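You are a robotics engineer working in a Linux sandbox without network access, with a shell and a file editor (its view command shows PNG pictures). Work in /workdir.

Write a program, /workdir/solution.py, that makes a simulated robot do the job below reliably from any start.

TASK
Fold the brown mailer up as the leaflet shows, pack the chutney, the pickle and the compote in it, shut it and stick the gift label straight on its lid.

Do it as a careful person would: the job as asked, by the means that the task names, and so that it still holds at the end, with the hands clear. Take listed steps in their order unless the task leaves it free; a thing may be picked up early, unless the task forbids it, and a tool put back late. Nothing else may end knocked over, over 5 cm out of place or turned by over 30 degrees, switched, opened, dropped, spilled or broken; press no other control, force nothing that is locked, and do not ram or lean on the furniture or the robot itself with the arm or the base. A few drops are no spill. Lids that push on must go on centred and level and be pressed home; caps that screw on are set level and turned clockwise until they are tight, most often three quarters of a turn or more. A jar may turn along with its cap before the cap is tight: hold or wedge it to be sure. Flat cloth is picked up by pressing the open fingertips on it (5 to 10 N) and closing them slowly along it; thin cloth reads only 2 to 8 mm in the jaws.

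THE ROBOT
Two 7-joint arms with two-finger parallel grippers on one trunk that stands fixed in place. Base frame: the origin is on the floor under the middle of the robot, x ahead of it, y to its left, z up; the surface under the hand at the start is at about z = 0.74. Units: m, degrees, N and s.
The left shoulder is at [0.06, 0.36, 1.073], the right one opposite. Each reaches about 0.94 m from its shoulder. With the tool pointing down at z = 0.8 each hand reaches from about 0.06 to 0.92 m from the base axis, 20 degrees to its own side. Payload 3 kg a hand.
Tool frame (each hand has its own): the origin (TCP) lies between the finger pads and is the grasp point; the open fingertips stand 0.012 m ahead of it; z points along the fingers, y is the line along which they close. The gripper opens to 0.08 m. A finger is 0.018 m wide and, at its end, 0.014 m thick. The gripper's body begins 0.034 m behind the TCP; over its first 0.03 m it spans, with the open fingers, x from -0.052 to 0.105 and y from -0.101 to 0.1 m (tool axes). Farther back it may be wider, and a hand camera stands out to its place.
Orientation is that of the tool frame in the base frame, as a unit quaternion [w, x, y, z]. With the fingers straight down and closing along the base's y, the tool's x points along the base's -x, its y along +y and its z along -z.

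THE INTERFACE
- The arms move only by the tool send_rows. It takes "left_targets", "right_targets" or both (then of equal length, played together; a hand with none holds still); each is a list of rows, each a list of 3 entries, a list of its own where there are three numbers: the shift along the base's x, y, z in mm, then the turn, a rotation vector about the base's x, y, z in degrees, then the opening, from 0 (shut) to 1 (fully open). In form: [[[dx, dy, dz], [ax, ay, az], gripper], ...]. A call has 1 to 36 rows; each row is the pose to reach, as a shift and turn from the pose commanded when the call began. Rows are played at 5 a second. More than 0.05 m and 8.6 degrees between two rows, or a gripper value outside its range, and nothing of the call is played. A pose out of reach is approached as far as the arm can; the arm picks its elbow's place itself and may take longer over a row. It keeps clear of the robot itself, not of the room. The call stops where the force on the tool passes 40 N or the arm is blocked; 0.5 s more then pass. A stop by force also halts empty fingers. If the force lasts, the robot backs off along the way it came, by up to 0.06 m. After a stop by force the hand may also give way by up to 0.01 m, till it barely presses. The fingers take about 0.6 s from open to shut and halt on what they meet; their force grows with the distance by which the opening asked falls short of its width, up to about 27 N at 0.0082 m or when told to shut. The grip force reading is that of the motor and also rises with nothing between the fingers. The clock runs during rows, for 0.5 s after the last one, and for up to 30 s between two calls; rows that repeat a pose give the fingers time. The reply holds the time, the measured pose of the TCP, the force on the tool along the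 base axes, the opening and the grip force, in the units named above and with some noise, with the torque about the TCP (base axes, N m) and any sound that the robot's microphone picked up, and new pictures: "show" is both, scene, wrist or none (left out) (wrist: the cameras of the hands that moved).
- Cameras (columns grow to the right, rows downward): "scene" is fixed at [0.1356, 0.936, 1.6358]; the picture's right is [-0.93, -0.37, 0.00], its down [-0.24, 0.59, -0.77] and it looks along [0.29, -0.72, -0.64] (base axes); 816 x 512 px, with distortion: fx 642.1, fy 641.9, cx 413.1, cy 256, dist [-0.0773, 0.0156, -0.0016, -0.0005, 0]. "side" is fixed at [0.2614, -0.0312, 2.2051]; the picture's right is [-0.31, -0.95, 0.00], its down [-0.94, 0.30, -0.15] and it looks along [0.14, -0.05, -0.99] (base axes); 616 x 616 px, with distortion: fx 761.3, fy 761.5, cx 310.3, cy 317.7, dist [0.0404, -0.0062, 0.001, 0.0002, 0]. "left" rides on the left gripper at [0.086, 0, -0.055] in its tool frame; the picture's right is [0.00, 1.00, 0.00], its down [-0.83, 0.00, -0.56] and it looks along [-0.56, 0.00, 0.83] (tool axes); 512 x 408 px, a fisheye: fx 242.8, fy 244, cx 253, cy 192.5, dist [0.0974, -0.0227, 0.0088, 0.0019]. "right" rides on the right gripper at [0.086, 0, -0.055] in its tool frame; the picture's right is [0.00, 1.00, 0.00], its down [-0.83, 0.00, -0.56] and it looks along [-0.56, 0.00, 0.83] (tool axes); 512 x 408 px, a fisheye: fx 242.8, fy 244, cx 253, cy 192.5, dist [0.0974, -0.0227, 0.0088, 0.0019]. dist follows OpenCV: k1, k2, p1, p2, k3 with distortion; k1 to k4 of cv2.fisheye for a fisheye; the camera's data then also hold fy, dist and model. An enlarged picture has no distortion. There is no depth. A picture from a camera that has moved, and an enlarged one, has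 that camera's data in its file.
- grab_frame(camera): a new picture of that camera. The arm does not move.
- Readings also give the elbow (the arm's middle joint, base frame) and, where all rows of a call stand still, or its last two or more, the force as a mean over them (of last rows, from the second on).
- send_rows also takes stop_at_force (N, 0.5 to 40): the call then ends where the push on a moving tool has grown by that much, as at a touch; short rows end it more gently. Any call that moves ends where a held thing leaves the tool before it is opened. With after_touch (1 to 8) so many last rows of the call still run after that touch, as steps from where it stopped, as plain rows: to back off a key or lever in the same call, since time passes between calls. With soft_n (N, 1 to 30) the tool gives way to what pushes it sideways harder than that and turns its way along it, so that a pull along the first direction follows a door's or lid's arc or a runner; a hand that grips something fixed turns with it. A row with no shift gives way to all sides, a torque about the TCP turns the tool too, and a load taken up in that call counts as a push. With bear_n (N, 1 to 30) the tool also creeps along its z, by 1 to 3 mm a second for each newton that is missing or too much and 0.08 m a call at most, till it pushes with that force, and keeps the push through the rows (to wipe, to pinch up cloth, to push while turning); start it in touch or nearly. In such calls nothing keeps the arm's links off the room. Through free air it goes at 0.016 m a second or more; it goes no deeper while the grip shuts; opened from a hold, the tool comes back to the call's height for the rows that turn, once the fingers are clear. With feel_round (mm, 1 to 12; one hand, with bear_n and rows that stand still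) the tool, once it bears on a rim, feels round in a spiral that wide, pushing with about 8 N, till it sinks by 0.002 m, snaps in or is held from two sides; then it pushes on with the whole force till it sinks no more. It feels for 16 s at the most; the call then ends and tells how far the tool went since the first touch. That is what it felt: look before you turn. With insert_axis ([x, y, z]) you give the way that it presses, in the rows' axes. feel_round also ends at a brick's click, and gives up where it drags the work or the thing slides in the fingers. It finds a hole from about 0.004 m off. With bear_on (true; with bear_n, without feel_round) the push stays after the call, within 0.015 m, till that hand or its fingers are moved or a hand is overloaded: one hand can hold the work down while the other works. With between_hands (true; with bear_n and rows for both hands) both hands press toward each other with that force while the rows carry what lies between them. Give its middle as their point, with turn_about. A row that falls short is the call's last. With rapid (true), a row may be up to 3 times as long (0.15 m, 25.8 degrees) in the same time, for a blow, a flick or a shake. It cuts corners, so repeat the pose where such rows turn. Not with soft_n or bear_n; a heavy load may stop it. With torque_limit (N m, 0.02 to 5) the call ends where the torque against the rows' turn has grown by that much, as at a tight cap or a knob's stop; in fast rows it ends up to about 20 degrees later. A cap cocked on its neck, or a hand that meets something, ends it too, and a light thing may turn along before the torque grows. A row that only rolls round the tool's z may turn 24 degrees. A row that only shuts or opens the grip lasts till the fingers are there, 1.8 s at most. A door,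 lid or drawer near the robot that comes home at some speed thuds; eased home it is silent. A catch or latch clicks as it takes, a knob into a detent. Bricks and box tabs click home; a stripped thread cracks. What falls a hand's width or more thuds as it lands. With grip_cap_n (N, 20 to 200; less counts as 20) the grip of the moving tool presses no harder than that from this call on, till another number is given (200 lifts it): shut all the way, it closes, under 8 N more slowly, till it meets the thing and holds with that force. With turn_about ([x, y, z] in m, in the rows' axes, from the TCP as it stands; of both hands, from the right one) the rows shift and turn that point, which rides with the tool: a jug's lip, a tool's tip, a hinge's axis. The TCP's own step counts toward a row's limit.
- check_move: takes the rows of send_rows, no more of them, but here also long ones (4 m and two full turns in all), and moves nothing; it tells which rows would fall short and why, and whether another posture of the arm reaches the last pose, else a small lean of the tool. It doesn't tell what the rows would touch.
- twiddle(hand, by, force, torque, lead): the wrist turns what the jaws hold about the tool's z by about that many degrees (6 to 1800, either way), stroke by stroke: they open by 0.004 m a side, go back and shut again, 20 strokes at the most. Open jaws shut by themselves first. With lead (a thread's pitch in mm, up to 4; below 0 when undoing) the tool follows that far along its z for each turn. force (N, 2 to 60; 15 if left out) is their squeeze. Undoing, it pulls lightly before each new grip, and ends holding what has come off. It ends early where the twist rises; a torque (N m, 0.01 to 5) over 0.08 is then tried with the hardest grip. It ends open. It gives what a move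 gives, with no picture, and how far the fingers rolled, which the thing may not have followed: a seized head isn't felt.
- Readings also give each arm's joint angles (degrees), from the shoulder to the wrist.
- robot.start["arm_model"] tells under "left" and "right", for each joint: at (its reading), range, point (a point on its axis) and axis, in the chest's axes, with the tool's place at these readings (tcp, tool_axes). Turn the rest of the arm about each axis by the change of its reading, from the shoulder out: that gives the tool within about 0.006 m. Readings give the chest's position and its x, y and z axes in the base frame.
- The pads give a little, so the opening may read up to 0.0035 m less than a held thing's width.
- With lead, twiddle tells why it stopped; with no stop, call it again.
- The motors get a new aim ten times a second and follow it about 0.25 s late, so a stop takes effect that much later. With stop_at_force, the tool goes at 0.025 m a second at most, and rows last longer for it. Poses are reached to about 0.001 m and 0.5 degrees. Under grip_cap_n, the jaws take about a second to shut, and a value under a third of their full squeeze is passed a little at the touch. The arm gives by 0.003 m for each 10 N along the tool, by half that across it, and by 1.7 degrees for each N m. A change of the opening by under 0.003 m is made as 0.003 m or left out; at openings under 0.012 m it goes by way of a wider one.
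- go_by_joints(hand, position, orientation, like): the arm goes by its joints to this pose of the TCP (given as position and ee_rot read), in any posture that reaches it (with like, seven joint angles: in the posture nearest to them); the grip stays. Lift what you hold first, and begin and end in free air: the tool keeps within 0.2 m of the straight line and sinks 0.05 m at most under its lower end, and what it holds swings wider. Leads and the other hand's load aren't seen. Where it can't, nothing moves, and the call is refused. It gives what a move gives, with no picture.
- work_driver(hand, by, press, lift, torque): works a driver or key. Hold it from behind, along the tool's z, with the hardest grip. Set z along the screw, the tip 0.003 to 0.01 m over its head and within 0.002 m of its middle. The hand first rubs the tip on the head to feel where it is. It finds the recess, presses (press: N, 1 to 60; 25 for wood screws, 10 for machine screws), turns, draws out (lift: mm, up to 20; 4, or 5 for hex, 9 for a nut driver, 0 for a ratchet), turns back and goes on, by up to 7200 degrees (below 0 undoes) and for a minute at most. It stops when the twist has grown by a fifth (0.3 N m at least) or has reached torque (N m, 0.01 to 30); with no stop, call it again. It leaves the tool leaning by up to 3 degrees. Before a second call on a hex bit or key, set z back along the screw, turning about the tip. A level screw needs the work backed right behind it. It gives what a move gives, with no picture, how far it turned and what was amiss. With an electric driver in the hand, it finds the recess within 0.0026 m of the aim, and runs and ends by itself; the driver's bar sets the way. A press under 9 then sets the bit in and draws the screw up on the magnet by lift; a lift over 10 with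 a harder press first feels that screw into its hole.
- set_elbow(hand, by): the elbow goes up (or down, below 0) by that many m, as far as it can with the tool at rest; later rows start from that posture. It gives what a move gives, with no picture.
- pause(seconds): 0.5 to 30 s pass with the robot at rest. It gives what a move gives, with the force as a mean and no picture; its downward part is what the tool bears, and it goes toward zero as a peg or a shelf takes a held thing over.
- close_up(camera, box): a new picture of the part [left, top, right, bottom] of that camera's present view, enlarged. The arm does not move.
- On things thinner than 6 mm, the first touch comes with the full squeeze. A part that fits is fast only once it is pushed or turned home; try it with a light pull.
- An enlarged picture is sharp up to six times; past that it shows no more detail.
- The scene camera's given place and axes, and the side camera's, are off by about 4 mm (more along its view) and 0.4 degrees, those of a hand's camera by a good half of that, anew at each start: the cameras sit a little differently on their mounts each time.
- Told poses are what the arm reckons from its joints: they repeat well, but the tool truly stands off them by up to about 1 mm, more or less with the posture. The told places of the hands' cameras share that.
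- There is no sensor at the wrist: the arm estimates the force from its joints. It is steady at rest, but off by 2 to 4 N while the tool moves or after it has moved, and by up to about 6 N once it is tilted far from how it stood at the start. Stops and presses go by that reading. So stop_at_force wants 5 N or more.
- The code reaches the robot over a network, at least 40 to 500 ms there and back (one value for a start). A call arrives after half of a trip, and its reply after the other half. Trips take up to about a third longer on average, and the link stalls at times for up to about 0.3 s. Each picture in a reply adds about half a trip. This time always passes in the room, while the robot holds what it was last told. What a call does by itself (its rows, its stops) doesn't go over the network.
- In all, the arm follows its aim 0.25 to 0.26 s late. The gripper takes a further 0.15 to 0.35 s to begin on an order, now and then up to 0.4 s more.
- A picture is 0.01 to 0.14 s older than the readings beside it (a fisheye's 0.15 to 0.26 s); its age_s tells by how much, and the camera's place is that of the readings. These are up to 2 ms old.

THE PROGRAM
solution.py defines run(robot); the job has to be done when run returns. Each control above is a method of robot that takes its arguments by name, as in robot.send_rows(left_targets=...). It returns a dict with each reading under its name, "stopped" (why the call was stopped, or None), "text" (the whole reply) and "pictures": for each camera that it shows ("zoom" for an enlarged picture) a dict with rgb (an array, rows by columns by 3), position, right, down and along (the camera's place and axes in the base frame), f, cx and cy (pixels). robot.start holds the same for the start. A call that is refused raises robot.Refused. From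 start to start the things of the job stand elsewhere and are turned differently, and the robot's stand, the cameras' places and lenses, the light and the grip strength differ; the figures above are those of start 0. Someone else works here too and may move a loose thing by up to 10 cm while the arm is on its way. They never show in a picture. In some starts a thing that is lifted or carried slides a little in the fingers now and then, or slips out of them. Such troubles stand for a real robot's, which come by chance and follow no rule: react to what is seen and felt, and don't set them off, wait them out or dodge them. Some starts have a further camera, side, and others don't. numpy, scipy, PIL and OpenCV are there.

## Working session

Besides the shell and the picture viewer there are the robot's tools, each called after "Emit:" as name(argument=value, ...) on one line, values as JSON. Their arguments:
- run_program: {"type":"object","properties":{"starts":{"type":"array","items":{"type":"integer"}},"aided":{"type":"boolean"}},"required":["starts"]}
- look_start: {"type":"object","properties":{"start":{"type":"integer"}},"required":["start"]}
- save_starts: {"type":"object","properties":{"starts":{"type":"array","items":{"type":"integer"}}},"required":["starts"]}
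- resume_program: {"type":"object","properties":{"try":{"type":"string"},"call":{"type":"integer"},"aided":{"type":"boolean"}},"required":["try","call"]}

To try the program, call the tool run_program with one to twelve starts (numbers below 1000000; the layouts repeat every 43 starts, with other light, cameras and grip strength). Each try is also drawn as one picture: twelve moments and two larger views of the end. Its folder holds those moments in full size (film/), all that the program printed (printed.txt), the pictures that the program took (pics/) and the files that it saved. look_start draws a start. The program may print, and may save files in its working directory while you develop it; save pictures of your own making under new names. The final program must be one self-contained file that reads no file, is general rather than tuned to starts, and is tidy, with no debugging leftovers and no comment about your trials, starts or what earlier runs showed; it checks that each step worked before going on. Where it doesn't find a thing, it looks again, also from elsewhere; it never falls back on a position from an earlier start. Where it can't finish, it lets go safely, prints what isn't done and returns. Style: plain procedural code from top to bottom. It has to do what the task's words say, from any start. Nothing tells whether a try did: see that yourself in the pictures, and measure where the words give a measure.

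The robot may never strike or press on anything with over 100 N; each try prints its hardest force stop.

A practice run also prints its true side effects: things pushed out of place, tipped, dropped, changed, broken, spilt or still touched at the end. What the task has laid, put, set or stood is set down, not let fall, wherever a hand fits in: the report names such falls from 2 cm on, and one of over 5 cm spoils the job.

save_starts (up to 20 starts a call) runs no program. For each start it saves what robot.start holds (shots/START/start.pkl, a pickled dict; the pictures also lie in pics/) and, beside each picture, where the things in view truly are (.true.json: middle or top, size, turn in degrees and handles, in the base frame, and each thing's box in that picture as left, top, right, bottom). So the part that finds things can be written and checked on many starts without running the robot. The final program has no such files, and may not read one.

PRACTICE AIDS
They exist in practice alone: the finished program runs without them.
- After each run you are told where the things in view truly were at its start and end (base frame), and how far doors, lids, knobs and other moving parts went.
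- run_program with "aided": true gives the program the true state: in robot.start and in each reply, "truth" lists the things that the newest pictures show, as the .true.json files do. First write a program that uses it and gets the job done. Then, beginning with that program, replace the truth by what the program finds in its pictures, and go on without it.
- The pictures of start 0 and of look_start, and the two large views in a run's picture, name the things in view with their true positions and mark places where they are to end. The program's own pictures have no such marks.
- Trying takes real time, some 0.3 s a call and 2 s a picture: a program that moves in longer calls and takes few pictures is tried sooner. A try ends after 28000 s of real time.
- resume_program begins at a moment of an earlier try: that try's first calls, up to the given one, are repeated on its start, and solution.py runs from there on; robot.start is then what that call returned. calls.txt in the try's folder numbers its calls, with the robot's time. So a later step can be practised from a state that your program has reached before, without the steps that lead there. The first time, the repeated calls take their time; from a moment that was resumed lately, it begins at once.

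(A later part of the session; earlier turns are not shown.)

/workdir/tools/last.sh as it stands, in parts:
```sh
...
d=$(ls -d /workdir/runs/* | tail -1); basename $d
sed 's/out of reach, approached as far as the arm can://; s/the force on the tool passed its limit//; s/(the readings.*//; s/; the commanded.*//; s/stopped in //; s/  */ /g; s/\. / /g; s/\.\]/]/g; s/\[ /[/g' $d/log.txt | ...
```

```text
truly, parts that move: brown mailer right outer wall turns from 90 (shut) to 0 (open) degrees: 0 at the start, -0.3 to 90.4 on the way, 89.7 at the end; brown mailer right wall top turns from 90 (shut) to 0 (open) degrees: 0 at the start, -0.2 to 81 on the way, 77.9 at the end; brown mailer right inner wall turns from 90 (shut) to 0 (open) degrees: 0 at the start, 0 to 140.3 on the way, 101.4 at the end; brown mailer right back ear turns from 90 (shut) to 0 (open) degrees: 0 at the start, 0 to 172 on the way, 89.6 at the end; brown mailer right front ear turns from 90 (shut) to 0 (open) degrees: -0 at the start, -0 to 172 on the way, 89.6 at the end; brown mailer back wall turns from 90 (shut) to 0 (open) degrees: -0 at the start, -0 to 91.1 on the way, 90.6 at the end; brown mailer right lid wing turns from 90 (shut) to 0 (open) degrees: 0 at the start, -0.9 to 172 on the way, 96.5 at the end; brown mailer front wall turns from 90 (shut) to 0 (open) degrees: 0 at the start, -3.3 to 90.2 on the way, 89.4 at the end
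DONE

start 35: the program ran to its end; ended at 1010 s after 550 calls; force stops 2, the hardest at 40 N; side effects: none; picture: runs/095_start35/film.png
truly, at the start (base frame, m): brown mailer middle [0.566, -0.125, 0.741], turned -126.0 degrees; chutney middle [0.436, 0.218, 0.762], turned 133.0 degrees; brown mailer inside top [0.569, -0.127, 0.743], turned -126.0 degrees; pickle middle [0.571, 0.211, 0.762], turned 96.0 degrees; compote middle [0.66, 0.201, 0.762], turned 37.0 degrees; gift label middle [0.661, -0.456, 0.815], turned -119.0 degrees; brown mailer back wall middle [0.648, -0.185, 0.741], turned to -0.0 degrees (shut 90.0, open 0.0); brown mailer lid middle [0.728, -0.244, 0.741], turned to -0.0 degrees (shut 90.0, open 0.0); brown mailer right back ear middle [0.567, -0.293, 0.741], turned to 0.0 degrees (shut 90.0, open 0.0); brown mailer right lid wing middle [0.656, -0.343, 0.741], turned to 0.0 degrees (shut 90.0, open 0.0); brown mailer left front ear middle [0.566, 0.043, 0.741], turned to -0.0 degrees (shut 90.0, open 0.0); brown mailer right outer wall middle [0.482, -0.24, 0.741], turned to 0.0 degrees (shut 90.0, open 0.0); brown mailer tuck flap middle [0.805, -0.3, 0.741], turned to -0.0 degrees (shut 90.0, open 0.0); label feeder middle [0.684, -0.468, 0.777], turned -119.0 degrees; brown mailer left lid wing middle [0.801, -0.145, 0.741], turned to 0.0 degrees (shut 90.0, open 0.0); brown mailer right wall top middle [0.459, -0.271, 0.741], turned to 0.0 degrees (shut 90.0, open 0.0)
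truly, at the end (base frame, m): gift label middle [0.458, 0.017, 0.81], turned -88.0 degrees; brown mailer lid middle [0.458, 0.039, 0.808], turned to 91.5 degrees (shut 90.0, open 0.0); brown mailer back wall middle [0.524, 0.041, 0.776], turned to 90.6 degrees (shut 90.0, open 0.0); brown mailer left wall top middle [0.454, 0.144, 0.811], turned to 78.5 degrees (shut 90.0, open 0.0); brown mailer right wall top middle [0.461, -0.066, 0.811], turned to 80.3 degrees (shut 90.0, open 0.0); brown mailer left lid wing middle [0.455, 0.134, 0.782], turned to 94.2 degrees (shut 90.0, open 0.0); brown mailer right lid wing middle [0.461, -0.058, 0.782], turned to 89.2 degrees (shut 90.0, open 0.0); brown mailer tuck flap middle [0.394, 0.037, 0.775], turned to 88.1 degrees (shut 90.0, open 0.0); brown mailer front wall middle [0.391, 0.037, 0.776], turned to 89.4 degrees (shut 90.0, open 0.0); brown mailer left inner wall middle [0.454, 0.14, 0.778], turned to 100.8 degrees (shut 90.0, open 0.0); brown mailer right inner wall middle [0.461, -0.062, 0.778], turned to 99.1 degrees (shut 90.0, open 0.0); brown mailer left outer wall middle [0.454, 0.148, 0.776], turned to 89.7 degrees (shut 90.0, open 0.0); brown mailer right outer wall middle [0.461, -0.069, 0.776], turned to 89.7 degrees (shut 90.0, open 0.0); brown mailer left front ear middle [0.417, 0.143, 0.775], turned to 89.6 degrees (shut 90.0, open 0.0); brown mailer right front ear middle [0.424, -0.067, 0.775], turned to 89.6 degrees (shut 90.0, open 0.0); label feeder middle [0.684, -0.468, 0.777], turned -119.0 degrees
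truly, parts that move: brown mailer back wall turns from 90 (shut) to 0 (open) degrees: -0 at the start, -0 to 92 on the way, 90.6 at the end; brown mailer lid turns from 90 (shut) to 0 (open) degrees: -0 at the start, -1 to 91.5 on the way, 91.5 at the end; brown mailer right back ear turns from 90 (shut) to 0 (open) degrees: 0 at the start, 0 to 172 on the way, 89.6 at the end; brown mailer right lid wing turns from 90 (shut) to 0 (open) degrees: 0 at the start, -1.9 to 172 on the way, 89.2 at the end; brown mailer left front ear turns from 90 (shut) to 0 (open) degrees: -0 at the start, -0 to 172 on the way, 89.6 at the end; brown mailer right outer wall turns from 90 (shut) to 0 (open) degrees: 0 at the start, 0 to 90.4 on the way, 89.7 at the end; brown mailer tuck flap turns from 90 (shut) to 0 (open) degrees: -0 at the start, -0.5 to 116.9 on the way, 88.1 at the end; brown mailer left lid wing turns from 90 (shut) to 0 (open) degrees: 0 at the start, -2.9 to 172 on the way, 94.2 at the end
DONE

start 25: the program ran to its end; ended at 519 s after 349 calls; force stops 1, the hardest at 50 N; side effects: none; picture: runs/095_start25/film.png
truly, at the start (base frame, m): brown mailer middle [0.44, -0.019, 0.741], turned -121.0 degrees; chutney middle [0.509, 0.255, 0.762], turned -123.0 degrees; brown mailer inside top [0.443, -0.021, 0.743], turned -121.0 degrees; pickle middle [0.701, 0.192, 0.762], turned 170.0 degrees; compote middle [0.409, 0.283, 0.762], turned -3.0 degrees; gift label middle [0.558, -0.47, 0.815], turned -71.0 degrees; brown mailer left inner wall middle [0.552, 0.168, 0.741], turned to 0.0 degrees (shut 90.0, open 0.0); brown mailer left wall top middle [0.533, 0.136, 0.741], turned to 0.0 degrees (shut 90.0, open 0.0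); brown mailer left outer wall middle [0.514, 0.103, 0.741], turned to 0.0 degrees (shut 90.0, open 0.0); brown mailer left front ear middle [0.424, 0.148, 0.741], turned to -0.0 degrees (shut 90.0, open 0.0); brown mailer tuck flap middle [0.694, -0.172, 0.741], turned to -0.0 degrees (shut 90.0, open 0.0); brown mailer right lid wing middle [0.549, -0.228, 0.741], turned to 0.0 degrees (shut 90.0, open 0.0); brown mailer lid middle [0.612, -0.122, 0.741], turned to -0.0 degrees (shut 90.0, open 0.0); brown mailer left back ear middle [0.595, 0.045, 0.741], turned to 0.0 degrees (shut 90.0, open 0.0); leaflet middle [0.937, -0.203, 0.873], turned -86.0 degrees; label feeder middle [0.582, -0.462, 0.777], turned -71.0 degrees
truly, at the end (base frame, m): brown mailer middle [0.485, 0.036, 0.742], turned -108.0 degrees; chutney middle [0.545, 0.421, 0.762], turned -123.0 degrees; brown mailer inside top [0.489, 0.034, 0.743], turned -108.0 degrees; pickle middle [0.634, 0.451, 0.762], turned -175.0 degrees; compote middle [0.62, 0.361, 0.762], turned -3.0 degrees; gift label middle [0.558, -0.47, 0.815], turned -71.0 degrees; brown mailer right back ear middle [0.515, -0.097, 0.785], turned to 66.8 degrees (shut 90.0, open 0.0); brown mailer right lid wing middle [0.602, -0.133, 0.835], turned to -5.1 degrees (shut 90.0, open 0.0); brown mailer right inner wall middle [0.417, -0.169, 0.756], turned to 23.2 degrees (shut 90.0, open 0.0); brown mailer right wall top middle [0.428, -0.136, 0.742], turned to 0.5 degrees (shut 90.0, open 0.0); brown mailer right front ear middle [0.393, -0.044, 0.786], turned to 89.7 degrees (shut 90.0, open 0.0); brown mailer right outer wall middle [0.44, -0.1, 0.742], turned to 0.4 degrees (shut 90.0, open 0.0); brown mailer lid middle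 [0.638, -0.015, 0.836], turned to -0.2 degrees (shut 90.0, open 0.0); brown mailer back wall middle [0.572, 0.007, 0.766], turned to 45.1 degrees (shut 90.0, open 0.0); brown mailer tuck flap middle [0.703, -0.037, 0.904], turned to -0.0 degrees (shut 90.0, open 0.0); brown mailer front wall middle [0.402, 0.063, 0.769], turned to 52.6 degrees (shut 90.0, open 0.0)
truly, parts that move: brown mailer left inner wall turns from 90 (shut) to 0 (open) degrees: 0 at the start, -0.1 to 140.5 on the way, 107.3 at the end; brown mailer left wall top turns from 90 (shut) to 0 (open) degrees: 0 at the start, -0.3 to 83.6 on the way, 36.7 at the end; brown mailer left outer wall turns from 90 (shut) to 0 (open) degrees: 0 at the start, 0 to 90.8 on the way, 89.6 at the end; brown mailer left front ear turns from 90 (shut) to 0 (open) degrees: -0 at the start, -0 to 172 on the way, 89.9 at the end; brown mailer tuck flap turns from 90 (shut) to 0 (open) degrees: -0 at the start, -0 to -0 on the way, -0 at the end; brown mailer right lid wing turns from 90 (shut) to 0 (open) degrees: 0 at the start, -6.4 to 0.3 on the way, -5.1 at the end; brown mailer lid turns from 90 (shut) to 0 (open) degrees: -0 at the start, -1.1 to -0 on the way, -0.2 at the end; brown mailer left back ear turns from 90 (shut) to 0 (open) degrees: 0 at the start, 0 to 172 on the way, 90.6 at the end
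FAILED in fold_left RuntimeError('the mailer is lost from sight')

start 9: the program ran to its end; ended at 518 s after 329 calls; force stops 1, the hardest at 50 N; side effects: none; picture: runs/095_start9/film.png
truly, at the start (base frame, m): brown mailer middle [0.377, -0.046, 0.741], turned -75.0 degrees; chutney middle [0.461, 0.264, 0.762], turned -159.0 degrees; brown mailer inside top [0.381, -0.045, 0.743], turned -75.0 degrees; pickle middle [0.499, 0.395, 0.762], turned -155.0 degrees; compote middle [0.719, 0.133, 0.762], turned -116.0 degrees; gift label middle [0.633, -0.328, 0.815], turned -101.0 degrees; brown mailer right lid wing middle [0.603, -0.113, 0.741], turned to 0.0 degrees (shut 90.0, open 0.0); brown mailer right back ear middle [0.508, -0.151, 0.741], turned to 0.0 degrees (shut 90.0, open 0.0); label feeder middle [0.659, -0.332, 0.777], turned -101.0 degrees; brown mailer lid middle [0.571, 0.005, 0.741], turned to -0.0 degrees (shut 90.0, open 0.0); leaflet middle [0.892, -0.126, 0.873], turned -94.0 degrees; brown mailer tuck flap middle [0.663, 0.03, 0.741], turned to -0.0 degrees (shut 90.0, open 0.0); brown mailer back wall middle [0.475, -0.02, 0.741], turned to -0.0 degrees (shut 90.0, open 0.0); brown mailer left lid wing middle [0.541, 0.124, 0.741], turned to 0.0 degrees (shut 90.0, open 0.0); brown mailer left back ear middle [0.439, 0.11, 0.741], turned to 0.0 degrees (shut 90.0, open 0.0); brown mailer right outer wall middle [0.413, -0.184, 0.741], turned to 0.0 degrees (shut 90.0, open 0.0)
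truly, at the end (base frame, m): brown mailer middle [0.474, 0.0, 0.742], turned -108.0 degrees; chutney middle [0.59, 0.43, 0.762], turned -174.0 degrees; brown mailer inside top [0.478, -0.001, 0.743], turned -108.0 degrees; pickle middle [0.5, 0.4, 0.762], turned -155.0 degrees; compote middle [0.605, 0.34, 0.762], turned -116.0 degrees; gift label middle [0.633, -0.328, 0.815], turned -101.0 degrees; brown mailer right back ear middle [0.504, -0.131, 0.785], turned to 69.8 degrees (shut 90.0, open 0.0); brown mailer right lid wing middle [0.59, -0.168, 0.836], turned to -3.7 degrees (shut 90.0, open 0.0); brown mailer right front ear middle [0.38, -0.079, 0.786], turned to 91.0 degrees (shut 90.0, open 0.0); brown mailer right inner wall middle [0.406, -0.204, 0.756], turned to 24.2 degrees (shut 90.0, open 0.0); brown mailer right outer wall middle [0.429, -0.136, 0.742], turned to 0.2 degrees (shut 90.0, open 0.0); brown mailer right wall top middle [0.417, -0.171, 0.742], turned to 0.5 degrees (shut 90.0, open 0.0); brown mailer lid middle [0.626, -0.05, 0.837], turned to -0.2 degrees (shut 90.0, open 0.0); brown mailer back wall middle [0.56, -0.028, 0.766], turned to 45.4 degrees (shut 90.0, open 0.0); brown mailer front wall middle [0.39, 0.028, 0.768], turned to 50.6 degrees (shut 90.0, open 0.0); brown mailer tuck flap middle [0.69, -0.071, 0.905], turned to -0.0 degrees (shut 90.0, open 0.0)
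truly, parts that move: brown mailer right lid wing turns from 90 (shut) to 0 (open) degrees: 0 at the start, -5.9 to 0.3 on the way, -3.7 at the end; brown mailer right back ear turns from 90 (shut) to 0 (open) degrees: 0 at the start, 0 to 172 on the way, 69.8 at the end; brown mailer lid turns from 90 (shut) to 0 (open) degrees: -0 at the start, -1.1 to -0 on the way, -0.2 at the end; brown mailer tuck flap turns from 90 (shut) to 0 (open) degrees: -0 at the start, -0 to -0 on the way, -0 at the end; brown mailer back wall turns from 90 (shut) to 0 (open) degrees: -0 at the start, -0 to 92 on the way, 45.4 at the end; brown mailer left lid wing turns from 90 (shut) to 0 (open) degrees: 0 at the start, -2.9 to 1.3 on the way, -2.8 at the end; brown mailer left back ear turns from 90 (shut) to 0 (open) degrees: 0 at the start, 0 to 172 on the way, 90.7 at the end; brown mailer right outer wall turns from 90 (shut) to 0 (open) degrees: 0 at the start, 0 to 2.3 on the way, 0.2 at the end
FAILED in fold_left RuntimeError('the mailer is lost from sight')

start 16: the program ran to its end; ended at 813 s after 546 calls; force stops 6, the hardest at 41 N; side effects: none; picture: runs/095_start16/film.png
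truly, at the start (base frame, m): brown mailer middle [0.378, -0.093, 0.741], turned -101.0 degrees; chutney middle [0.329, 0.218, 0.762], turned 101.0 degrees; brown mailer inside top [0.382, -0.094, 0.743], turned -101.0 degrees; pickle middle [0.525, 0.09, 0.762], turned 108.0 degrees; compote middle [0.624, 0.234, 0.762], turned -99.0 degrees; gift label middle [0.658, -0.447, 0.815], turned -75.0 degrees; brown mailer right lid wing middle [0.553, -0.251, 0.741], turned to 0.0 degrees (shut 90.0, open 0.0); brown mailer right back ear middle [0.451, -0.244, 0.741], turned to 0.0 degrees (shut 90.0, open 0.0); brown mailer back wall middle [0.477, -0.112, 0.741], turned to -0.0 degrees (shut 90.0, open 0.0); brown mailer lid middle [0.575, -0.13, 0.741], turned to -0.0 degrees (shut 90.0, open 0.0); brown mailer right outer wall middle [0.352, -0.234, 0.741], turned to 0.0 degrees (shut 90.0, open 0.0); brown mailer tuck flap middle [0.669, -0.147, 0.741], turned to -0.0 degrees (shut 90.0, open 0.0); brown mailer right wall top middle [0.345, -0.271, 0.741], turned to 0.0 degrees (shut 90.0, open 0.0); brown mailer right inner wall middle [0.338, -0.308, 0.741], turned to 0.0 degrees (shut 90.0, open 0.0); brown mailer left lid wing middle [0.598, -0.009, 0.741], turned to 0.0 degrees (shut 90.0, open 0.0); brown mailer left back ear middle [0.5, 0.021, 0.741], turned to 0.0 degrees (shut 90.0, open 0.0)
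truly, at the end (base frame, m): gift label middle [0.458, -0.021, 0.81], turned -88.0 degrees; brown mailer lid middle [0.451, -0.005, 0.808], turned to 91.5 degrees (shut 90.0, open 0.0); brown mailer back wall middle [0.516, -0.002, 0.776], turned to 90.6 degrees (shut 90.0, open 0.0); brown mailer left wall top middle [0.447, 0.1, 0.811], turned to 79.0 degrees (shut 90.0, open 0.0); brown mailer right wall top middle [0.454, -0.11, 0.811], turned to 84.9 degrees (shut 90.0, open 0.0); brown mailer left lid wing middle [0.448, 0.09, 0.782], turned to 94.6 degrees (shut 90.0, open 0.0); brown mailer right lid wing middle [0.454, -0.1, 0.782], turned to 93.8 degrees (shut 90.0, open 0.0); brown mailer tuck flap middle [0.387, -0.007, 0.775], turned to 88.1 degrees (shut 90.0, open 0.0); brown mailer front wall middle [0.383, -0.007, 0.776], turned to 89.4 degrees (shut 90.0, open 0.0); brown mailer left inner wall middle [0.447, 0.097, 0.778], turned to 100.3 degrees (shut 90.0, open 0.0); brown mailer right inner wall middle [0.454, -0.106, 0.777], turned to 94.5 degrees (shut 90.0, open 0.0); brown mailer left outer wall middle [0.446, 0.104, 0.776], turned to 89.7 degrees (shut 90.0, open 0.0); brown mailer right outer wall middle [0.454, -0.113, 0.776], turned to 89.6 degrees (shut 90.0, open 0.0); brown mailer left front ear middle [0.41, 0.099, 0.775], turned to 89.6 degrees (shut 90.0, open 0.0); brown mailer right front ear middle [0.417, -0.111, 0.775], turned to 89.6 degrees (shut 90.0, open 0.0); leaflet middle [0.842, -0.052, 0.873], turned -82.0 degrees
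truly, parts that move: brown mailer right lid wing turns from 90 (shut) to 0 (open) degrees: 0 at the start, -8.5 to 172 on the way, 93.8 at the end; brown mailer right back ear turns from 90 (shut) to 0 (open) degrees: 0 at the start, 0 to 172 on the way, 89.6 at the end; brown mailer back wall turns from 90 (shut) to 0 (open) degrees: -0 at the start, -0 to 92 on the way, 90.6 at the end; brown mailer lid turns from 90 (shut) to 0 (open) degrees: -0 at the start, -1.1 to 91.5 on the way, 91.5 at the end; brown mailer right outer wall turns from 90 (shut) to 0 (open) degrees: 0 at the start, 0 to 90.5 on the way, 89.6 at the end; brown mailer tuck flap turns from 90 (shut) to 0 (open) degrees: -0 at the start, -0.3 to 118.1 on the way, 88.1 at the end; brown mailer right wall top turns from 90 (shut) to 0 (open) degrees: 0 at the start, -0.3 to 88.2 on the way, 84.9 at the end; brown mailer right inner wall turns from 90 (shut) to 0 (open) degrees: 0 at the start, 0 to 139.6 on the way, 94.5 at the end
DONE

start 23: the program ran to its end; ended at 716 s after 360 calls; force stops 2, the hardest at 53 N; side effects: none; picture: runs/095_start23/film.png
truly, at the start (base frame, m): brown mailer middle [0.462, -0.092, 0.741], turned -101.0 degrees; chutney middle [0.485, 0.23, 0.762], turned -102.0 degrees; brown mailer inside top [0.466, -0.092, 0.743], turned -101.0 degrees; pickle middle [0.677, 0.186, 0.762], turned 172.0 degrees; compote middle [0.386, 0.281, 0.762], turned -58.0 degrees; gift label middle [0.693, -0.358, 0.815], turned -122.0 degrees; label feeder middle [0.715, -0.372, 0.777], turned -122.0 degrees; brown mailer right lid wing middle [0.637, -0.25, 0.741], turned to 0.0 degrees (shut 90.0, open 0.0); brown mailer right back ear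 middle [0.534, -0.243, 0.741], turned to 0.0 degrees (shut 90.0, open 0.0); brown mailer left inner wall middle [0.502, 0.123, 0.741], turned to 0.0 degrees (shut 90.0, open 0.0); brown mailer lid middle [0.659, -0.129, 0.741], turned to -0.0 degrees (shut 90.0, open 0.0); brown mailer left wall top middle [0.495, 0.086, 0.741], turned to 0.0 degrees (shut 90.0, open 0.0); brown mailer right wall top middle [0.428, -0.269, 0.741], turned to 0.0 degrees (shut 90.0, open 0.0); brown mailer right inner wall middle [0.421, -0.306, 0.741], turned to 0.0 degrees (shut 90.0, open 0.0); brown mailer right outer wall middle [0.435, -0.232, 0.741], turned to 0.0 degrees (shut 90.0, open 0.0); brown mailer back wall middle [0.561, -0.111, 0.741], turned to -0.0 degrees (shut 90.0, open 0.0)
truly, at the end (base frame, m): brown mailer middle [0.486, 0.01, 0.741], turned -86.0 degrees; chutney middle [0.538, 0.41, 0.762], turned -102.0 degrees; brown mailer inside top [0.49, 0.01, 0.743], turned -86.0 degrees; pickle middle [0.629, 0.439, 0.762], turned -157.0 degrees; compote middle [0.613, 0.35, 0.762], turned -58.0 degrees; gift label middle [0.693, -0.358, 0.815], turned -122.0 degrees; brown mailer right front ear middle [0.424, -0.098, 0.786], turned to 92.5 degrees (shut 90.0, open 0.0); brown mailer right back ear middle [0.564, -0.1, 0.785], turned to 72.1 degrees (shut 90.0, open 0.0); brown mailer right inner wall middle [0.5, -0.205, 0.755], turned to 23.0 degrees (shut 90.0, open 0.0); brown mailer right outer wall middle [0.495, -0.133, 0.742], turned to 0.1 degrees (shut 90.0, open 0.0); brown mailer right wall top middle [0.497, -0.171, 0.742], turned to 0.4 degrees (shut 90.0, open 0.0); brown mailer right lid wing middle [0.658, -0.102, 0.835], turned to -0.7 degrees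 (shut 90.0, open 0.0); brown mailer front wall middle [0.395, 0.004, 0.766], turned to 45.3 degrees (shut 90.0, open 0.0); brown mailer back wall middle [0.577, 0.016, 0.766], turned to 43.9 degrees (shut 90.0, open 0.0); brown mailer lid middle [0.649, 0.02, 0.834], turned to -0.4 degrees (shut 90.0, open 0.0); brown mailer left inner wall middle [0.478, 0.132, 0.818], turned to 71.8 degrees (shut 90.0, open 0.0)
truly, parts that move: brown mailer right lid wing turns from 90 (shut) to 0 (open) degrees: 0 at the start, -1 to 0.3 on the way, -0.7 at the end; brown mailer right back ear turns from 90 (shut) to 0 (open) degrees: 0 at the start, 0 to 172 on the way, 72.1 at the end; brown mailer left inner wall turns from 90 (shut) to 0 (open) degrees: 0 at the start, 0 to 139.6 on the way, 71.8 at the end; brown mailer lid turns from 90 (shut) to 0 (open) degrees: -0 at the start, -1 to -0 on the way, -0.4 at the end; brown mailer left wall top turns from 90 (shut) to 0 (open) degrees: 0 at the start, -0.4 to 79 on the way, 28.8 at the end; brown mailer right wall top turns from 90 (shut) to 0 (open) degrees: 0 at the start, -0.2 to 0.5 on the way, 0.4 at the end; brown mailer right inner wall turns from 90 (shut) to 0 (open) degrees: 0 at the start, 0 to 23.3 on the way, 23 at the end; brown mailer right outer wall turns from 90 (shut) to 0 (open) degrees: 0 at the start, 0 to 1.5 on the way, 0.1 at the end
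FAILED in fold_left RuntimeError('the mailer is lost from sight')

start 38: the program ran to its end; ended at 998 s after 585 calls; force stops 4, the hardest at 56 N; side effects: none; picture: runs/095_start38/film.png
truly, at the start (base frame, m): brown mailer middle [0.429, -0.021, 0.741], turned -81.0 degrees; chutney middle [0.461, 0.395, 0.762], turned 144.0 degrees; brown mailer inside top [0.433, -0.02, 0.743], turned -81.0 degrees; pickle middle [0.658, 0.345, 0.762], turned -121.0 degrees; compote middle [0.543, 0.298, 0.762], turned -58.0 degrees; gift label middle [0.594, -0.354, 0.815], turned -83.0 degrees; brown mailer right back ear middle [0.549, -0.138, 0.741], turned to 0.0 degrees (shut 90.0, open 0.0); brown mailer right outer wall middle [0.452, -0.162, 0.741], turned to 0.0 degrees (shut 90.0, open 0.0); brown mailer back wall middle [0.528, -0.004, 0.741], turned to -0.0 degrees (shut 90.0, open 0.0); brown mailer right wall top middle [0.458, -0.199, 0.741], turned to 0.0 degrees (shut 90.0, open 0.0); brown mailer right lid wing middle [0.647, -0.11, 0.741], turned to 0.0 degrees (shut 90.0, open 0.0); brown mailer left lid wing middle [0.608, 0.133, 0.741], turned to 0.0 degrees (shut 90.0, open 0.0); brown mailer right inner wall middle [0.464, -0.236, 0.741], turned to 0.0 degrees (shut 90.0, open 0.0); brown mailer lid middle [0.626, 0.012, 0.741], turned to -0.0 degrees (shut 90.0, open 0.0); brown mailer left back ear middle [0.505, 0.129, 0.741], turned to 0.0 degrees (shut 90.0, open 0.0); brown mailer right front ear middle [0.352, -0.17, 0.741], turned to -0.0 degrees (shut 90.0, open 0.0)
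truly, at the end (base frame, m): gift label middle [0.458, 0.018, 0.81], turned -91.0 degrees; brown mailer lid middle [0.457, 0.037, 0.808], turned to 91.5 degrees (shut 90.0, open 0.0); brown mailer back wall middle [0.523, 0.036, 0.776], turned to 90.6 degrees (shut 90.0, open 0.0); brown mailer right wall top middle [0.456, -0.069, 0.811], turned to 77.5 degrees (shut 90.0, open 0.0); brown mailer left wall top middle [0.457, 0.142, 0.811], turned to 83.9 degrees (shut 90.0, open 0.0); brown mailer left lid wing middle [0.457, 0.132, 0.782], turned to 93.6 degrees (shut 90.0, open 0.0); brown mailer right lid wing middle [0.457, -0.061, 0.782], turned to 89.2 degrees (shut 90.0, open 0.0); brown mailer tuck flap middle [0.393, 0.037, 0.775], turned to 88.1 degrees (shut 90.0, open 0.0); brown mailer front wall middle [0.39, 0.037, 0.776], turned to 89.4 degrees (shut 90.0, open 0.0); brown mailer right inner wall middle [0.456, -0.065, 0.778], turned to 101.7 degrees (shut 90.0, open 0.0); brown mailer left inner wall middle [0.457, 0.138, 0.777], turned to 95.5 degrees (shut 90.0, open 0.0); brown mailer right outer wall middle [0.456, -0.072, 0.776], turned to 89.7 degrees (shut 90.0, open 0.0); brown mailer left outer wall middle [0.457, 0.145, 0.776], turned to 89.6 degrees (shut 90.0, open 0.0); brown mailer right front ear middle [0.42, -0.068, 0.775], turned to 89.6 degrees (shut 90.0, open 0.0); brown mailer left front ear middle [0.42, 0.142, 0.775], turned to 89.6 degrees (shut 90.0, open 0.0); label feeder middle [0.62, -0.351, 0.777], turned -83.0 degrees
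truly, parts that move: brown mailer right back ear turns from 90 (shut) to 0 (open) degrees: 0 at the start, 0 to 172 on the way, 89.6 at the end; brown mailer right outer wall turns from 90 (shut) to 0 (open) degrees: 0 at the start, 0 to 90.4 on the way, 89.7 at the end; brown mailer back wall turns from 90 (shut) to 0 (open) degrees: -0 at the start, -0 to 92 on the way, 90.6 at the end; brown mailer right wall top turns from 90 (shut) to 0 (open) degrees: 0 at the start, -0.3 to 81.1 on the way, 77.5 at the end; brown mailer right lid wing turns from 90 (shut) to 0 (open) degrees: 0 at the start, -6.4 to 172 on the way, 89.2 at the end; brown mailer left lid wing turns from 90 (shut) to 0 (open) degrees: 0 at the start, -1.4 to 172 on the way, 93.6 at the end; brown mailer right inner wall turns from 90 (shut) to 0 (open) degrees: 0 at the start, 0 to 139.2 on the way, 101.7 at the end; brown mailer lid turns from 90 (shut) to 0 (open) degrees: -0 at the start, -0.9 to 91.5 on the way, 91.5 at the end
DONE

start 39: the program ran to its end; ended at 522 s after 326 calls; force stops 1, the hardest at 53 N; side effects: none; picture: runs/095_start39/film.png
truly, at the start (base frame, m): brown mailer middle [0.375, 0.004, 0.741], turned -86.0 degrees; chutney middle [0.351, 0.335, 0.762], turned -130.0 degrees; brown mailer inside top [0.379, 0.004, 0.743], turned -86.0 degrees; pickle middle [0.497, 0.372, 0.762], turned 150.0 degrees; compote middle [0.583, 0.249, 0.762], turned -122.0 degrees; gift label middle [0.6, -0.307, 0.815], turned -51.0 degrees; brown mailer right lid wing middle [0.585, -0.105, 0.741], turned to 0.0 degrees (shut 90.0, open 0.0); label feeder middle [0.62, -0.291, 0.777], turned -51.0 degrees; brown mailer right back ear middle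 [0.484, -0.124, 0.741], turned to 0.0 degrees (shut 90.0, open 0.0); brown mailer lid middle [0.575, 0.018, 0.741], turned to -0.0 degrees (shut 90.0, open 0.0); brown mailer tuck flap middle [0.671, 0.024, 0.741], turned to -0.0 degrees (shut 90.0, open 0.0); leaflet middle [0.874, 0.004, 0.873], turned -91.0 degrees; brown mailer left inner wall middle [0.361, 0.222, 0.741], turned to 0.0 degrees (shut 90.0, open 0.0); brown mailer left back ear middle [0.466, 0.146, 0.741], turned to 0.0 degrees (shut 90.0, open 0.0); brown mailer back wall middle [0.476, 0.011, 0.741], turned to -0.0 degrees (shut 90.0, open 0.0); brown mailer left lid wing middle [0.568, 0.14, 0.741], turned to 0.0 degrees (shut 90.0, open 0.0)
truly, at the end (base frame, m): brown mailer middle [0.433, 0.049, 0.741], turned -103.0 degrees; chutney middle [0.505, 0.471, 0.762], turned -129.0 degrees; brown mailer inside top [0.437, 0.048, 0.743], turned -103.0 degrees; pickle middle [0.656, 0.35, 0.762], turned 150.0 degrees; compote middle [0.58, 0.41, 0.762], turned -122.0 degrees; gift label middle [0.6, -0.307, 0.815], turned -51.0 degrees; brown mailer right back ear middle [0.474, -0.079, 0.785], turned to 71.0 degrees (shut 90.0, open 0.0); brown mailer right lid wing middle [0.563, -0.108, 0.837], turned to -5.0 degrees (shut 90.0, open 0.0); brown mailer right front ear middle [0.347, -0.038, 0.786], turned to 90.9 degrees (shut 90.0, open 0.0); brown mailer right inner wall middle [0.384, -0.161, 0.756], turned to 23.5 degrees (shut 90.0, open 0.0); brown mailer right wall top middle [0.392, -0.127, 0.742], turned to 0.4 degrees (shut 90.0, open 0.0); brown mailer right outer wall middle [0.4, -0.091, 0.742], turned to 0.3 degrees (shut 90.0, open 0.0); brown mailer lid middle [0.589,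 0.012, 0.837], turned to -0.4 degrees (shut 90.0, open 0.0); brown mailer back wall middle [0.521, 0.028, 0.766], turned to 45.9 degrees (shut 90.0, open 0.0); brown mailer front wall middle [0.347, 0.069, 0.768], turned to 50.7 degrees (shut 90.0, open 0.0); brown mailer tuck flap middle [0.654, -0.003, 0.906], turned to -0.0 degrees (shut 90.0, open 0.0)
truly, parts that move: brown mailer right lid wing turns from 90 (shut) to 0 (open) degrees: 0 at the start, -6.9 to 0.6 on the way, -5 at the end; brown mailer right back ear turns from 90 (shut) to 0 (open) degrees: 0 at the start, 0 to 172 on the way, 71 at the end; brown mailer lid turns from 90 (shut) to 0 (open) degrees: -0 at the start, -1 to -0 on the way, -0.4 at the end; brown mailer tuck flap turns from 90 (shut) to 0 (open) degrees: -0 at the start, -0 to -0 on the way, -0 at the end; brown mailer left inner wall turns from 90 (shut) to 0 (open) degrees: 0 at the start, 0 to 140.3 on the way, 101.1 at the end; brown mailer left back ear turns from 90 (shut) to 0 (open) degrees: 0 at the start, 0 to 172 on the way, 90.9 at the end; brown mailer back wall turns from 90 (shut) to 0 (open) degrees: -0 at the start, -0 to 92 on the way, 45.9 at the end; brown mailer left lid wing turns from 90 (shut) to 0 (open) degrees: 0 at the start, -2.8 to 1.1 on the way, -1.7 at the end
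FAILED in fold_left RuntimeError('the mailer is lost from sight')

start 20: the program ran to its end; ended at 518 s after 329 calls; force stops 6, the hardest at 46 N; side effects: none; picture: runs/095_start20/film.png
truly, at the start (base frame, m): brown mailer middle [0.396, 0.033, 0.741], turned -91.0 degrees; chutney middle [0.334, 0.341, 0.762], turned 143.0 degrees; brown mailer inside top [0.4, 0.033, 0.743], turned -91.0 degrees; pickle middle [0.546, 0.314, 0.762], turned -163.0 degrees; compote middle [0.637, 0.379, 0.762], turned -118.0 degrees; gift label middle [0.5, -0.28, 0.815], turned -82.0 degrees; brown mailer tuck flap middle [0.692, 0.03, 0.741], turned to -0.0 degrees (shut 90.0, open 0.0); brown mailer right lid wing middle [0.596, -0.092, 0.741], turned to 0.0 degrees (shut 90.0, open 0.0); brown mailer lid middle [0.596, 0.031, 0.741], turned to 0.0 degrees (shut 90.0, open 0.0); brown mailer back wall middle [0.497, 0.032, 0.741], turned to -0.0 degrees (shut 90.0, open 0.0); brown mailer right back ear middle [0.494, -0.103, 0.741], turned to 0.0 degrees (shut 90.0, open 0.0); leaflet middle [0.883, 0.132, 0.873], turned -81.0 degrees; brown mailer left inner wall middle [0.398, 0.251, 0.741], turned to 0.0 degrees (shut 90.0, open 0.0); brown mailer left lid wing middle [0.599, 0.154, 0.741], turned to 0.0 degrees (shut 90.0, open 0.0); brown mailer left wall top middle [0.398, 0.214, 0.741], turned to 0.0 degrees (shut 90.0, open 0.0); label feeder middle [0.526, -0.276, 0.777], turned -82.0 degrees
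truly, at the end (base frame, m): brown mailer middle [0.436, 0.215, 0.742], turned -85.0 degrees; chutney middle [0.495, 0.591, 0.762], turned 140.0 degrees; brown mailer inside top [0.44, 0.216, 0.743], turned -85.0 degrees; pickle middle [0.585, 0.621, 0.762], turned -133.0 degrees; compote middle [0.57, 0.531, 0.762], turned -117.0 degrees; gift label middle [0.5, -0.28, 0.815], turned -82.0 degrees; brown mailer right front ear middle [0.38, 0.105, 0.786], turned to 90.0 degrees (shut 90.0, open 0.0); brown mailer right inner wall middle [0.454, 0.001, 0.755], turned to 23.1 degrees (shut 90.0, open 0.0); brown mailer right wall top middle [0.451, 0.035, 0.742], turned to 0.3 degrees (shut 90.0, open 0.0); brown mailer right back ear middle [0.516, 0.107, 0.785], turned to 70.8 degrees (shut 90.0, open 0.0); brown mailer right outer wall middle [0.448, 0.073, 0.741], turned to -0.0 degrees (shut 90.0, open 0.0); brown mailer right lid wing middle [0.61, 0.106, 0.835], turned to 0.6 degrees (shut 90.0, open 0.0); brown mailer front wall middle [0.348, 0.208, 0.768], turned to 49.6 degrees (shut 90.0, open 0.0); brown mailer back wall middle [0.527, 0.223, 0.765], turned to 43.7 degrees (shut 90.0, open 0.0); brown mailer lid middle [0.599, 0.229, 0.834], turned to -0.3 degrees (shut 90.0, open 0.0); brown mailer tuck flap middle [0.669, 0.235, 0.9], turned to -0.0 degrees (shut 90.0, open 0.0)
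truly, parts that move: brown mailer tuck flap turns from 90 (shut) to 0 (open) degrees: -0 at the start, -0 to -0 on the way, -0 at the end; brown mailer right lid wing turns from 90 (shut) to 0 (open) degrees: 0 at the start, -1.3 to 0.6 on the way, 0.6 at the end; brown mailer lid turns from 90 (shut) to 0 (open) degrees: 0 at the start, -1.4 to 0 on the way, -0.3 at the end; brown mailer back wall turns from 90 (shut) to 0 (open) degrees: -0 at the start, -0 to 92 on the way, 43.7 at the end; brown mailer right back ear turns from 90 (shut) to 0 (open) degrees: 0 at the start, 0 to 172 on the way, 70.8 at the end; brown mailer left inner wall turns from 90 (shut) to 0 (open) degrees: 0 at the start, 0 to 140.4 on the way, 61.5 at the end; brown mailer left lid wing turns from 90 (shut) to 0 (open) degrees: 0 at the start, -2.9 to 0.7 on the way, -1.3 at the end; brown mailer left wall top turns from 90 (shut) to 0 (open) degrees: 0 at the start, -0.2 to 82.9 on the way, 36.2 at the end
FAILED in fold_left RuntimeError('the mailer is lost from sight')

start 17: the program ran to its end; ended at 556 s after 372 calls; force stops 4, the hardest at 55 N; side effects: none; picture: runs/095_start17/film.png
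truly, at the start (base frame, m): brown mailer middle [0.394, 0.037, 0.741], turned -83.0 degrees; chutney middle [0.452, 0.383, 0.762], turned -177.0 degrees; brown mailer inside top [0.398, 0.037, 0.743], turned -83.0 degrees; pickle middle [0.338, 0.344, 0.762], turned 4.0 degrees; compote middle [0.619, 0.35, 0.762], turned 72.0 degrees; gift label middle [0.649, -0.197, 0.815], turned -56.0 degrees; brown mailer back wall middle [0.494, 0.05, 0.741], turned to -0.0 degrees (shut 90.0, open 0.0); brown mailer right back ear middle [0.51, -0.085, 0.741], turned to 0.0 degrees (shut 90.0, open 0.0); brown mailer right outer wall middle [0.412, -0.105, 0.741], turned to 0.0 degrees (shut 90.0, open 0.0); brown mailer lid middle [0.593, 0.062, 0.741], turned to -0.0 degrees (shut 90.0, open 0.0); brown mailer right lid wing middle [0.609, -0.06, 0.741], turned to 0.0 degrees (shut 90.0, open 0.0); brown mailer right wall top middle [0.417, -0.143, 0.741], turned to 0.0 degrees (shut 90.0, open 0.0); brown mailer right inner wall middle [0.421, -0.18, 0.741], turned to 0.0 degrees (shut 90.0, open 0.0); brown mailer left back ear middle [0.476, 0.183, 0.741], turned to 0.0 degrees (shut 90.0, open 0.0); brown mailer front wall middle [0.294, 0.024, 0.741], turned to 0.0 degrees (shut 90.0, open 0.0); brown mailer right front ear middle [0.312, -0.11, 0.741], turned to -0.0 degrees (shut 90.0, open 0.0)
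truly, at the end (base frame, m): brown mailer middle [0.469, 0.119, 0.741], turned -86.0 degrees; chutney middle [0.535, 0.52, 0.762], turned -177.0 degrees; brown mailer inside top [0.473, 0.119, 0.743], turned -86.0 degrees; pickle middle [0.625, 0.549, 0.762], turned 19.0 degrees; compote middle [0.609, 0.46, 0.762], turned 72.0 degrees; gift label middle [0.649, -0.197, 0.815], turned -56.0 degrees; brown mailer right front ear middle [0.409, 0.01, 0.786], turned to 90.8 degrees (shut 90.0, open 0.0); brown mailer right back ear middle [0.547, 0.009, 0.785], turned to 70.7 degrees (shut 90.0, open 0.0); brown mailer right inner wall middle [0.482, -0.096, 0.756], turned to 24.3 degrees (shut 90.0, open 0.0); brown mailer right outer wall middle [0.478, -0.024, 0.742], turned to 0.3 degrees (shut 90.0, open 0.0); brown mailer right wall top middle [0.48, -0.062, 0.742], turned to 0.4 degrees (shut 90.0, open 0.0); brown mailer right lid wing middle [0.642, 0.007, 0.834], turned to -4.2 degrees (shut 90.0, open 0.0); brown mailer front wall middle [0.379, 0.113, 0.767], turned to 47.8 degrees (shut 90.0, open 0.0); brown mailer back wall middle [0.56, 0.125, 0.766], turned to 44.0 degrees (shut 90.0, open 0.0); brown mailer lid middle [0.632, 0.129, 0.834], turned to -0.4 degrees (shut 90.0, open 0.0); label feeder middle [0.67, -0.183, 0.777], turned -56.0 degrees
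truly, parts that move: brown mailer back wall turns from 90 (shut) to 0 (open) degrees: -0 at the start, -0 to 92 on the way, 44 at the end; brown mailer right back ear turns from 90 (shut) to 0 (open) degrees: 0 at the start, 0 to 172 on the way, 70.7 at the end; brown mailer right outer wall turns from 90 (shut) to 0 (open) degrees: 0 at the start, 0 to 1.1 on the way, 0.3 at the end; brown mailer lid turns from 90 (shut) to 0 (open) degrees: -0 at the start, -0.8 to 0.3 on the way, -0.4 at the end; brown mailer right lid wing turns from 90 (shut) to 0 (open) degrees: 0 at the start, -8.1 to 0.4 on the way, -4.2 at the end; brown mailer right wall top turns from 90 (shut) to 0 (open) degrees: 0 at the start, -0.2 to 0.5 on the way, 0.4 at the end; brown mailer right inner wall turns from 90 (shut) to 0 (open) degrees: 0 at the start, 0 to 24.6 on the way, 24.3 at the end; brown mailer left back ear turns from 90 (shut) to 0 (open) degrees: 0 at the start, 0 to 172 on the way, 91 at the end
FAILED in fold_left RuntimeError('the left wall did not latch')
```

```bash
cd /workdir; for s in 0 5 25 9 23 39 20 17; do echo "== $s"; sed -n '/STAGE 4/,/Traceback/p' runs/095_start$s/log.txt | grep -v "^   fit\|bend_flap\|raise_side\|Traceback\|STAGE" | sed 's/the force on the tool passed its limit//; s/(the readings.*//; s/; the commanded.*//; s/stopped in //; s/lbe=93.9. //; s/rbe=[^ ]* //; s/rw=[^ ]* //; s/lw=[^ ]* //; s/ri=[^ ]* //; s/  */ /g; s/ sw .*//' | sed -n '3,9p' | cut -c1-150; done
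```

```text
== 0
[309 474s] roll_in left True | [-0.1 2.3 -0.9] lo=37/90 lr=0/12 li=55/140 | F [ 2. -2. 3.] [-1. 0. 16.]
[348 560s] latch left False | [ -5.8 -17.8 0.4] lbe=92/89 lfe=90/86 lo=37/52 lr=0/33 li=55/65 | F [ 1. -1. -2.] [-8. -2. 26.]
== 5
[265 516s] roll_in left True | [ 0.1 0.4 -0.1] lo=36/90 lr=0/12 li=55/140 | F [ 0. -1. 1.] [ 1. 0. 16.]
 STOP 298 row 5 (left hand): the held thing left the tool
[305 614s] latch left False | [-10.2 -19.5 -2.7] lfe=92/89 lo=36/88 lr=0/46 li=55/74 rfe=92/82 | F [-1. 0. -0.] [ 1. -0. 8.]
[316 628s] observe ['left'] left outer 187 0.62 | [-3.2 -0.8 -0.4] B=89/91 F=91/76 lo=84 lr=20 li=74 rfe=92/83 | F [-0. -1. -0.] [ 1. -1. 7.]
 STOP 321 row 6 (left hand): at 50 N 
 mv 322 l[ 1.2 90. 54.1] g41.1 F[-1. 0. 1.] lr=24 li=100 rfe=86
[322 643s] roll_in left False | [-4.3 -0.7 -0.6] lfe=92/89 lo=84/89 lr=20/24 li=74/100 rfe=92/86 | F [-1. 0. 1.] [ 3. 0. 10.]
== 25
[281 405s] roll_in left True | [0.9 0.5 0.2] lo=37/90 lr=0/13 li=54/140 | F [-1. -4. 4.] [ 1. -1. 21.]
[320 485s] latch left False | [ -7.5 -17.9 0.1] lo=37/88 lr=0/47 li=54/75 rfe=92/86 | F [ 1. -1. -0.] [-1. 0. 16.]
[325 489s] observe ['left'] left outer 162 0.99 | [0.4 0.5 0.1] F=92/77 lo=88 lr=20 li=74 rfe=92/86 | F [ 1. -2. 0.] [-2. 1. 17.]
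 STOP 329 row 6 (left hand): at 50 N 
 mv 330 l[ 2. 91.1 51.8] g33.2 F[1. 1. 3.] lr=24 li=107 rfe=86 rw=-5
[330 499s] roll_in left False | [-0.7 1.8 0.2] lo=88/90 lr=20/24 li=74/107 rfe=92/86 | F [1. 1. 3.] [ 1. 3. 20.]
== 9
 STOP 252 row 6 (left hand): the held thing left the tool
[254 396s] roll_in left True | [-1.3 0.1 -0.5] lo=37/90 lr=0/10 li=55/141 | F [ 2. -2. 6.] [ 4. -3. 19.]
 STOP 287 row 3 (left hand): the held thing left the tool
[294 479s] latch left False | [ -5.3 -15.9 -0.1] lfe=91/89 lo=37/87 lr=0/40 li=55/72 | F [-1. 1. 1.] [-2. -1. 18.]
[305 488s] observe ['left'] left outer 191 0.64 | [-5.4 -1. -2.1] B=91/85 F=91/75 lo=82 lr=20 li=74 | F [-1. -2. 0.] [-2. -0. 18.]
 STOP 309 row 5 (left hand): at 50 N 
 mv 310 l[ 1.7 88.3 59.3] g44.4 F[-1. -1. 6.] lr=18 li=98 rw=-4
== 23
[267 531s] roll_in left True | [-0.5 1.1 -0.6] lo=36/90 lr=0/13 li=55/140 | F [ 1. -4. 3.] [ 1. 3. 13.]
 STOP 299 row 4 (left hand): the held thing left the tool
 STOP 301 row 4 (left hand): the held thing left the tool
 STOP 303 row 4 (left hand): the held thing left the tool
[309 634s] latch left False | [-10.5 -17.9 -2.2] lfe=92/89 lo=36/88 lr=0/43 li=55/74 rfe=92/86 | F [-1. -1. -1.] [0. 2. 5.]
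[320 648s] observe ['left'] left outer 186 0.61 | [ -3.3 -15.9 -2.1] F=92/75 lo=43 lr=20 li=74 rfe=92/86 | F [ 1. -1. 1.] [-0. 2. 4.]
 STOP 324 row 6 (left hand): at 48 N 
== 39
[248 394s] roll_in left True | [-0.3 0. -0.2] lo=37/90 lr=0/12 li=55/140 | F [ 2. -4. 3.] [-0. -2. 17.]
 STOP 279 row 6 (left hand): the held thing left the tool
 STOP 281 row 6 (left hand): the held thing left the tool
 STOP 284 row 4 (left hand): the held thing left the tool
[290 480s] latch left False | [-10.1 -19.6 -3.4] lfe=92/89 lo=37/88 lr=0/45 li=55/74 | F [-2. -3. -2.] [-3. -1. 9.]
[301 489s] observe ['left'] left outer 176 0.59 | [-7.4 -1.5 -0. ] F=91/76 lo=79 lr=20 li=74 | F [-1. -2. -0.] [-3. -1. 9.]
 STOP 305 row 6 (left hand): at 53 N 
== 20
[270 414s] roll_in left True | [-1.2 -0.3 -0.3] lo=37/90 lr=0/13 li=54/140 | F [-3. -2. 5.] [ 3. -1. 18.]
 STOP 286 row 5 (left hand): at 40 N 
 mv 286 l[ 1.5 123.4 29.9] g58.5 F[ 0. -2. -1.] lr=51 li=104 rfe=81
 STOP 298 row 5 (left hand): at 40 N 
 mv 298 l[ 0.6 123.7 29.6] g67.2 F[ 0. -4. 2.] lr=51 li=93 rfe=84
 STOP 300 row 7 (left hand): the held thing left the tool
 STOP 301 row 5 (left hand): at 44 N 
== 17
[248 378s] roll_in left True | [-0.7 0.5 -0.8] lo=37/90 lr=0/11 li=55/140 | F [-0. -1. 3.] [-3. -5. 18.]
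 STOP 280 row 3 (left hand): the held thing left the tool
 STOP 283 row 3 (left hand): the held thing left the tool
[289 460s] latch left False | [ -9.1 -16.9 -2.2] lfe=92/89 lo=37/88 lr=0/45 li=55/77 rfe=92/89 | F [-1. 0. -1.] [-2. -2. 11.]
[300 468s] observe ['left'] left outer 175 0.58 | [ -6.6 -19. -0.9] F=91/76 lo=45 lr=19 li=74 | F [ 0. -1. -2.] [-2. -2. 12.]
 STOP 304 row 6 (left hand): at 49 N 
 mv 305 l[ 1.1 91. 54.2] g40.3 F[1. 0. 1.] lr=24 li=100 rfe=117 rw=-6
```

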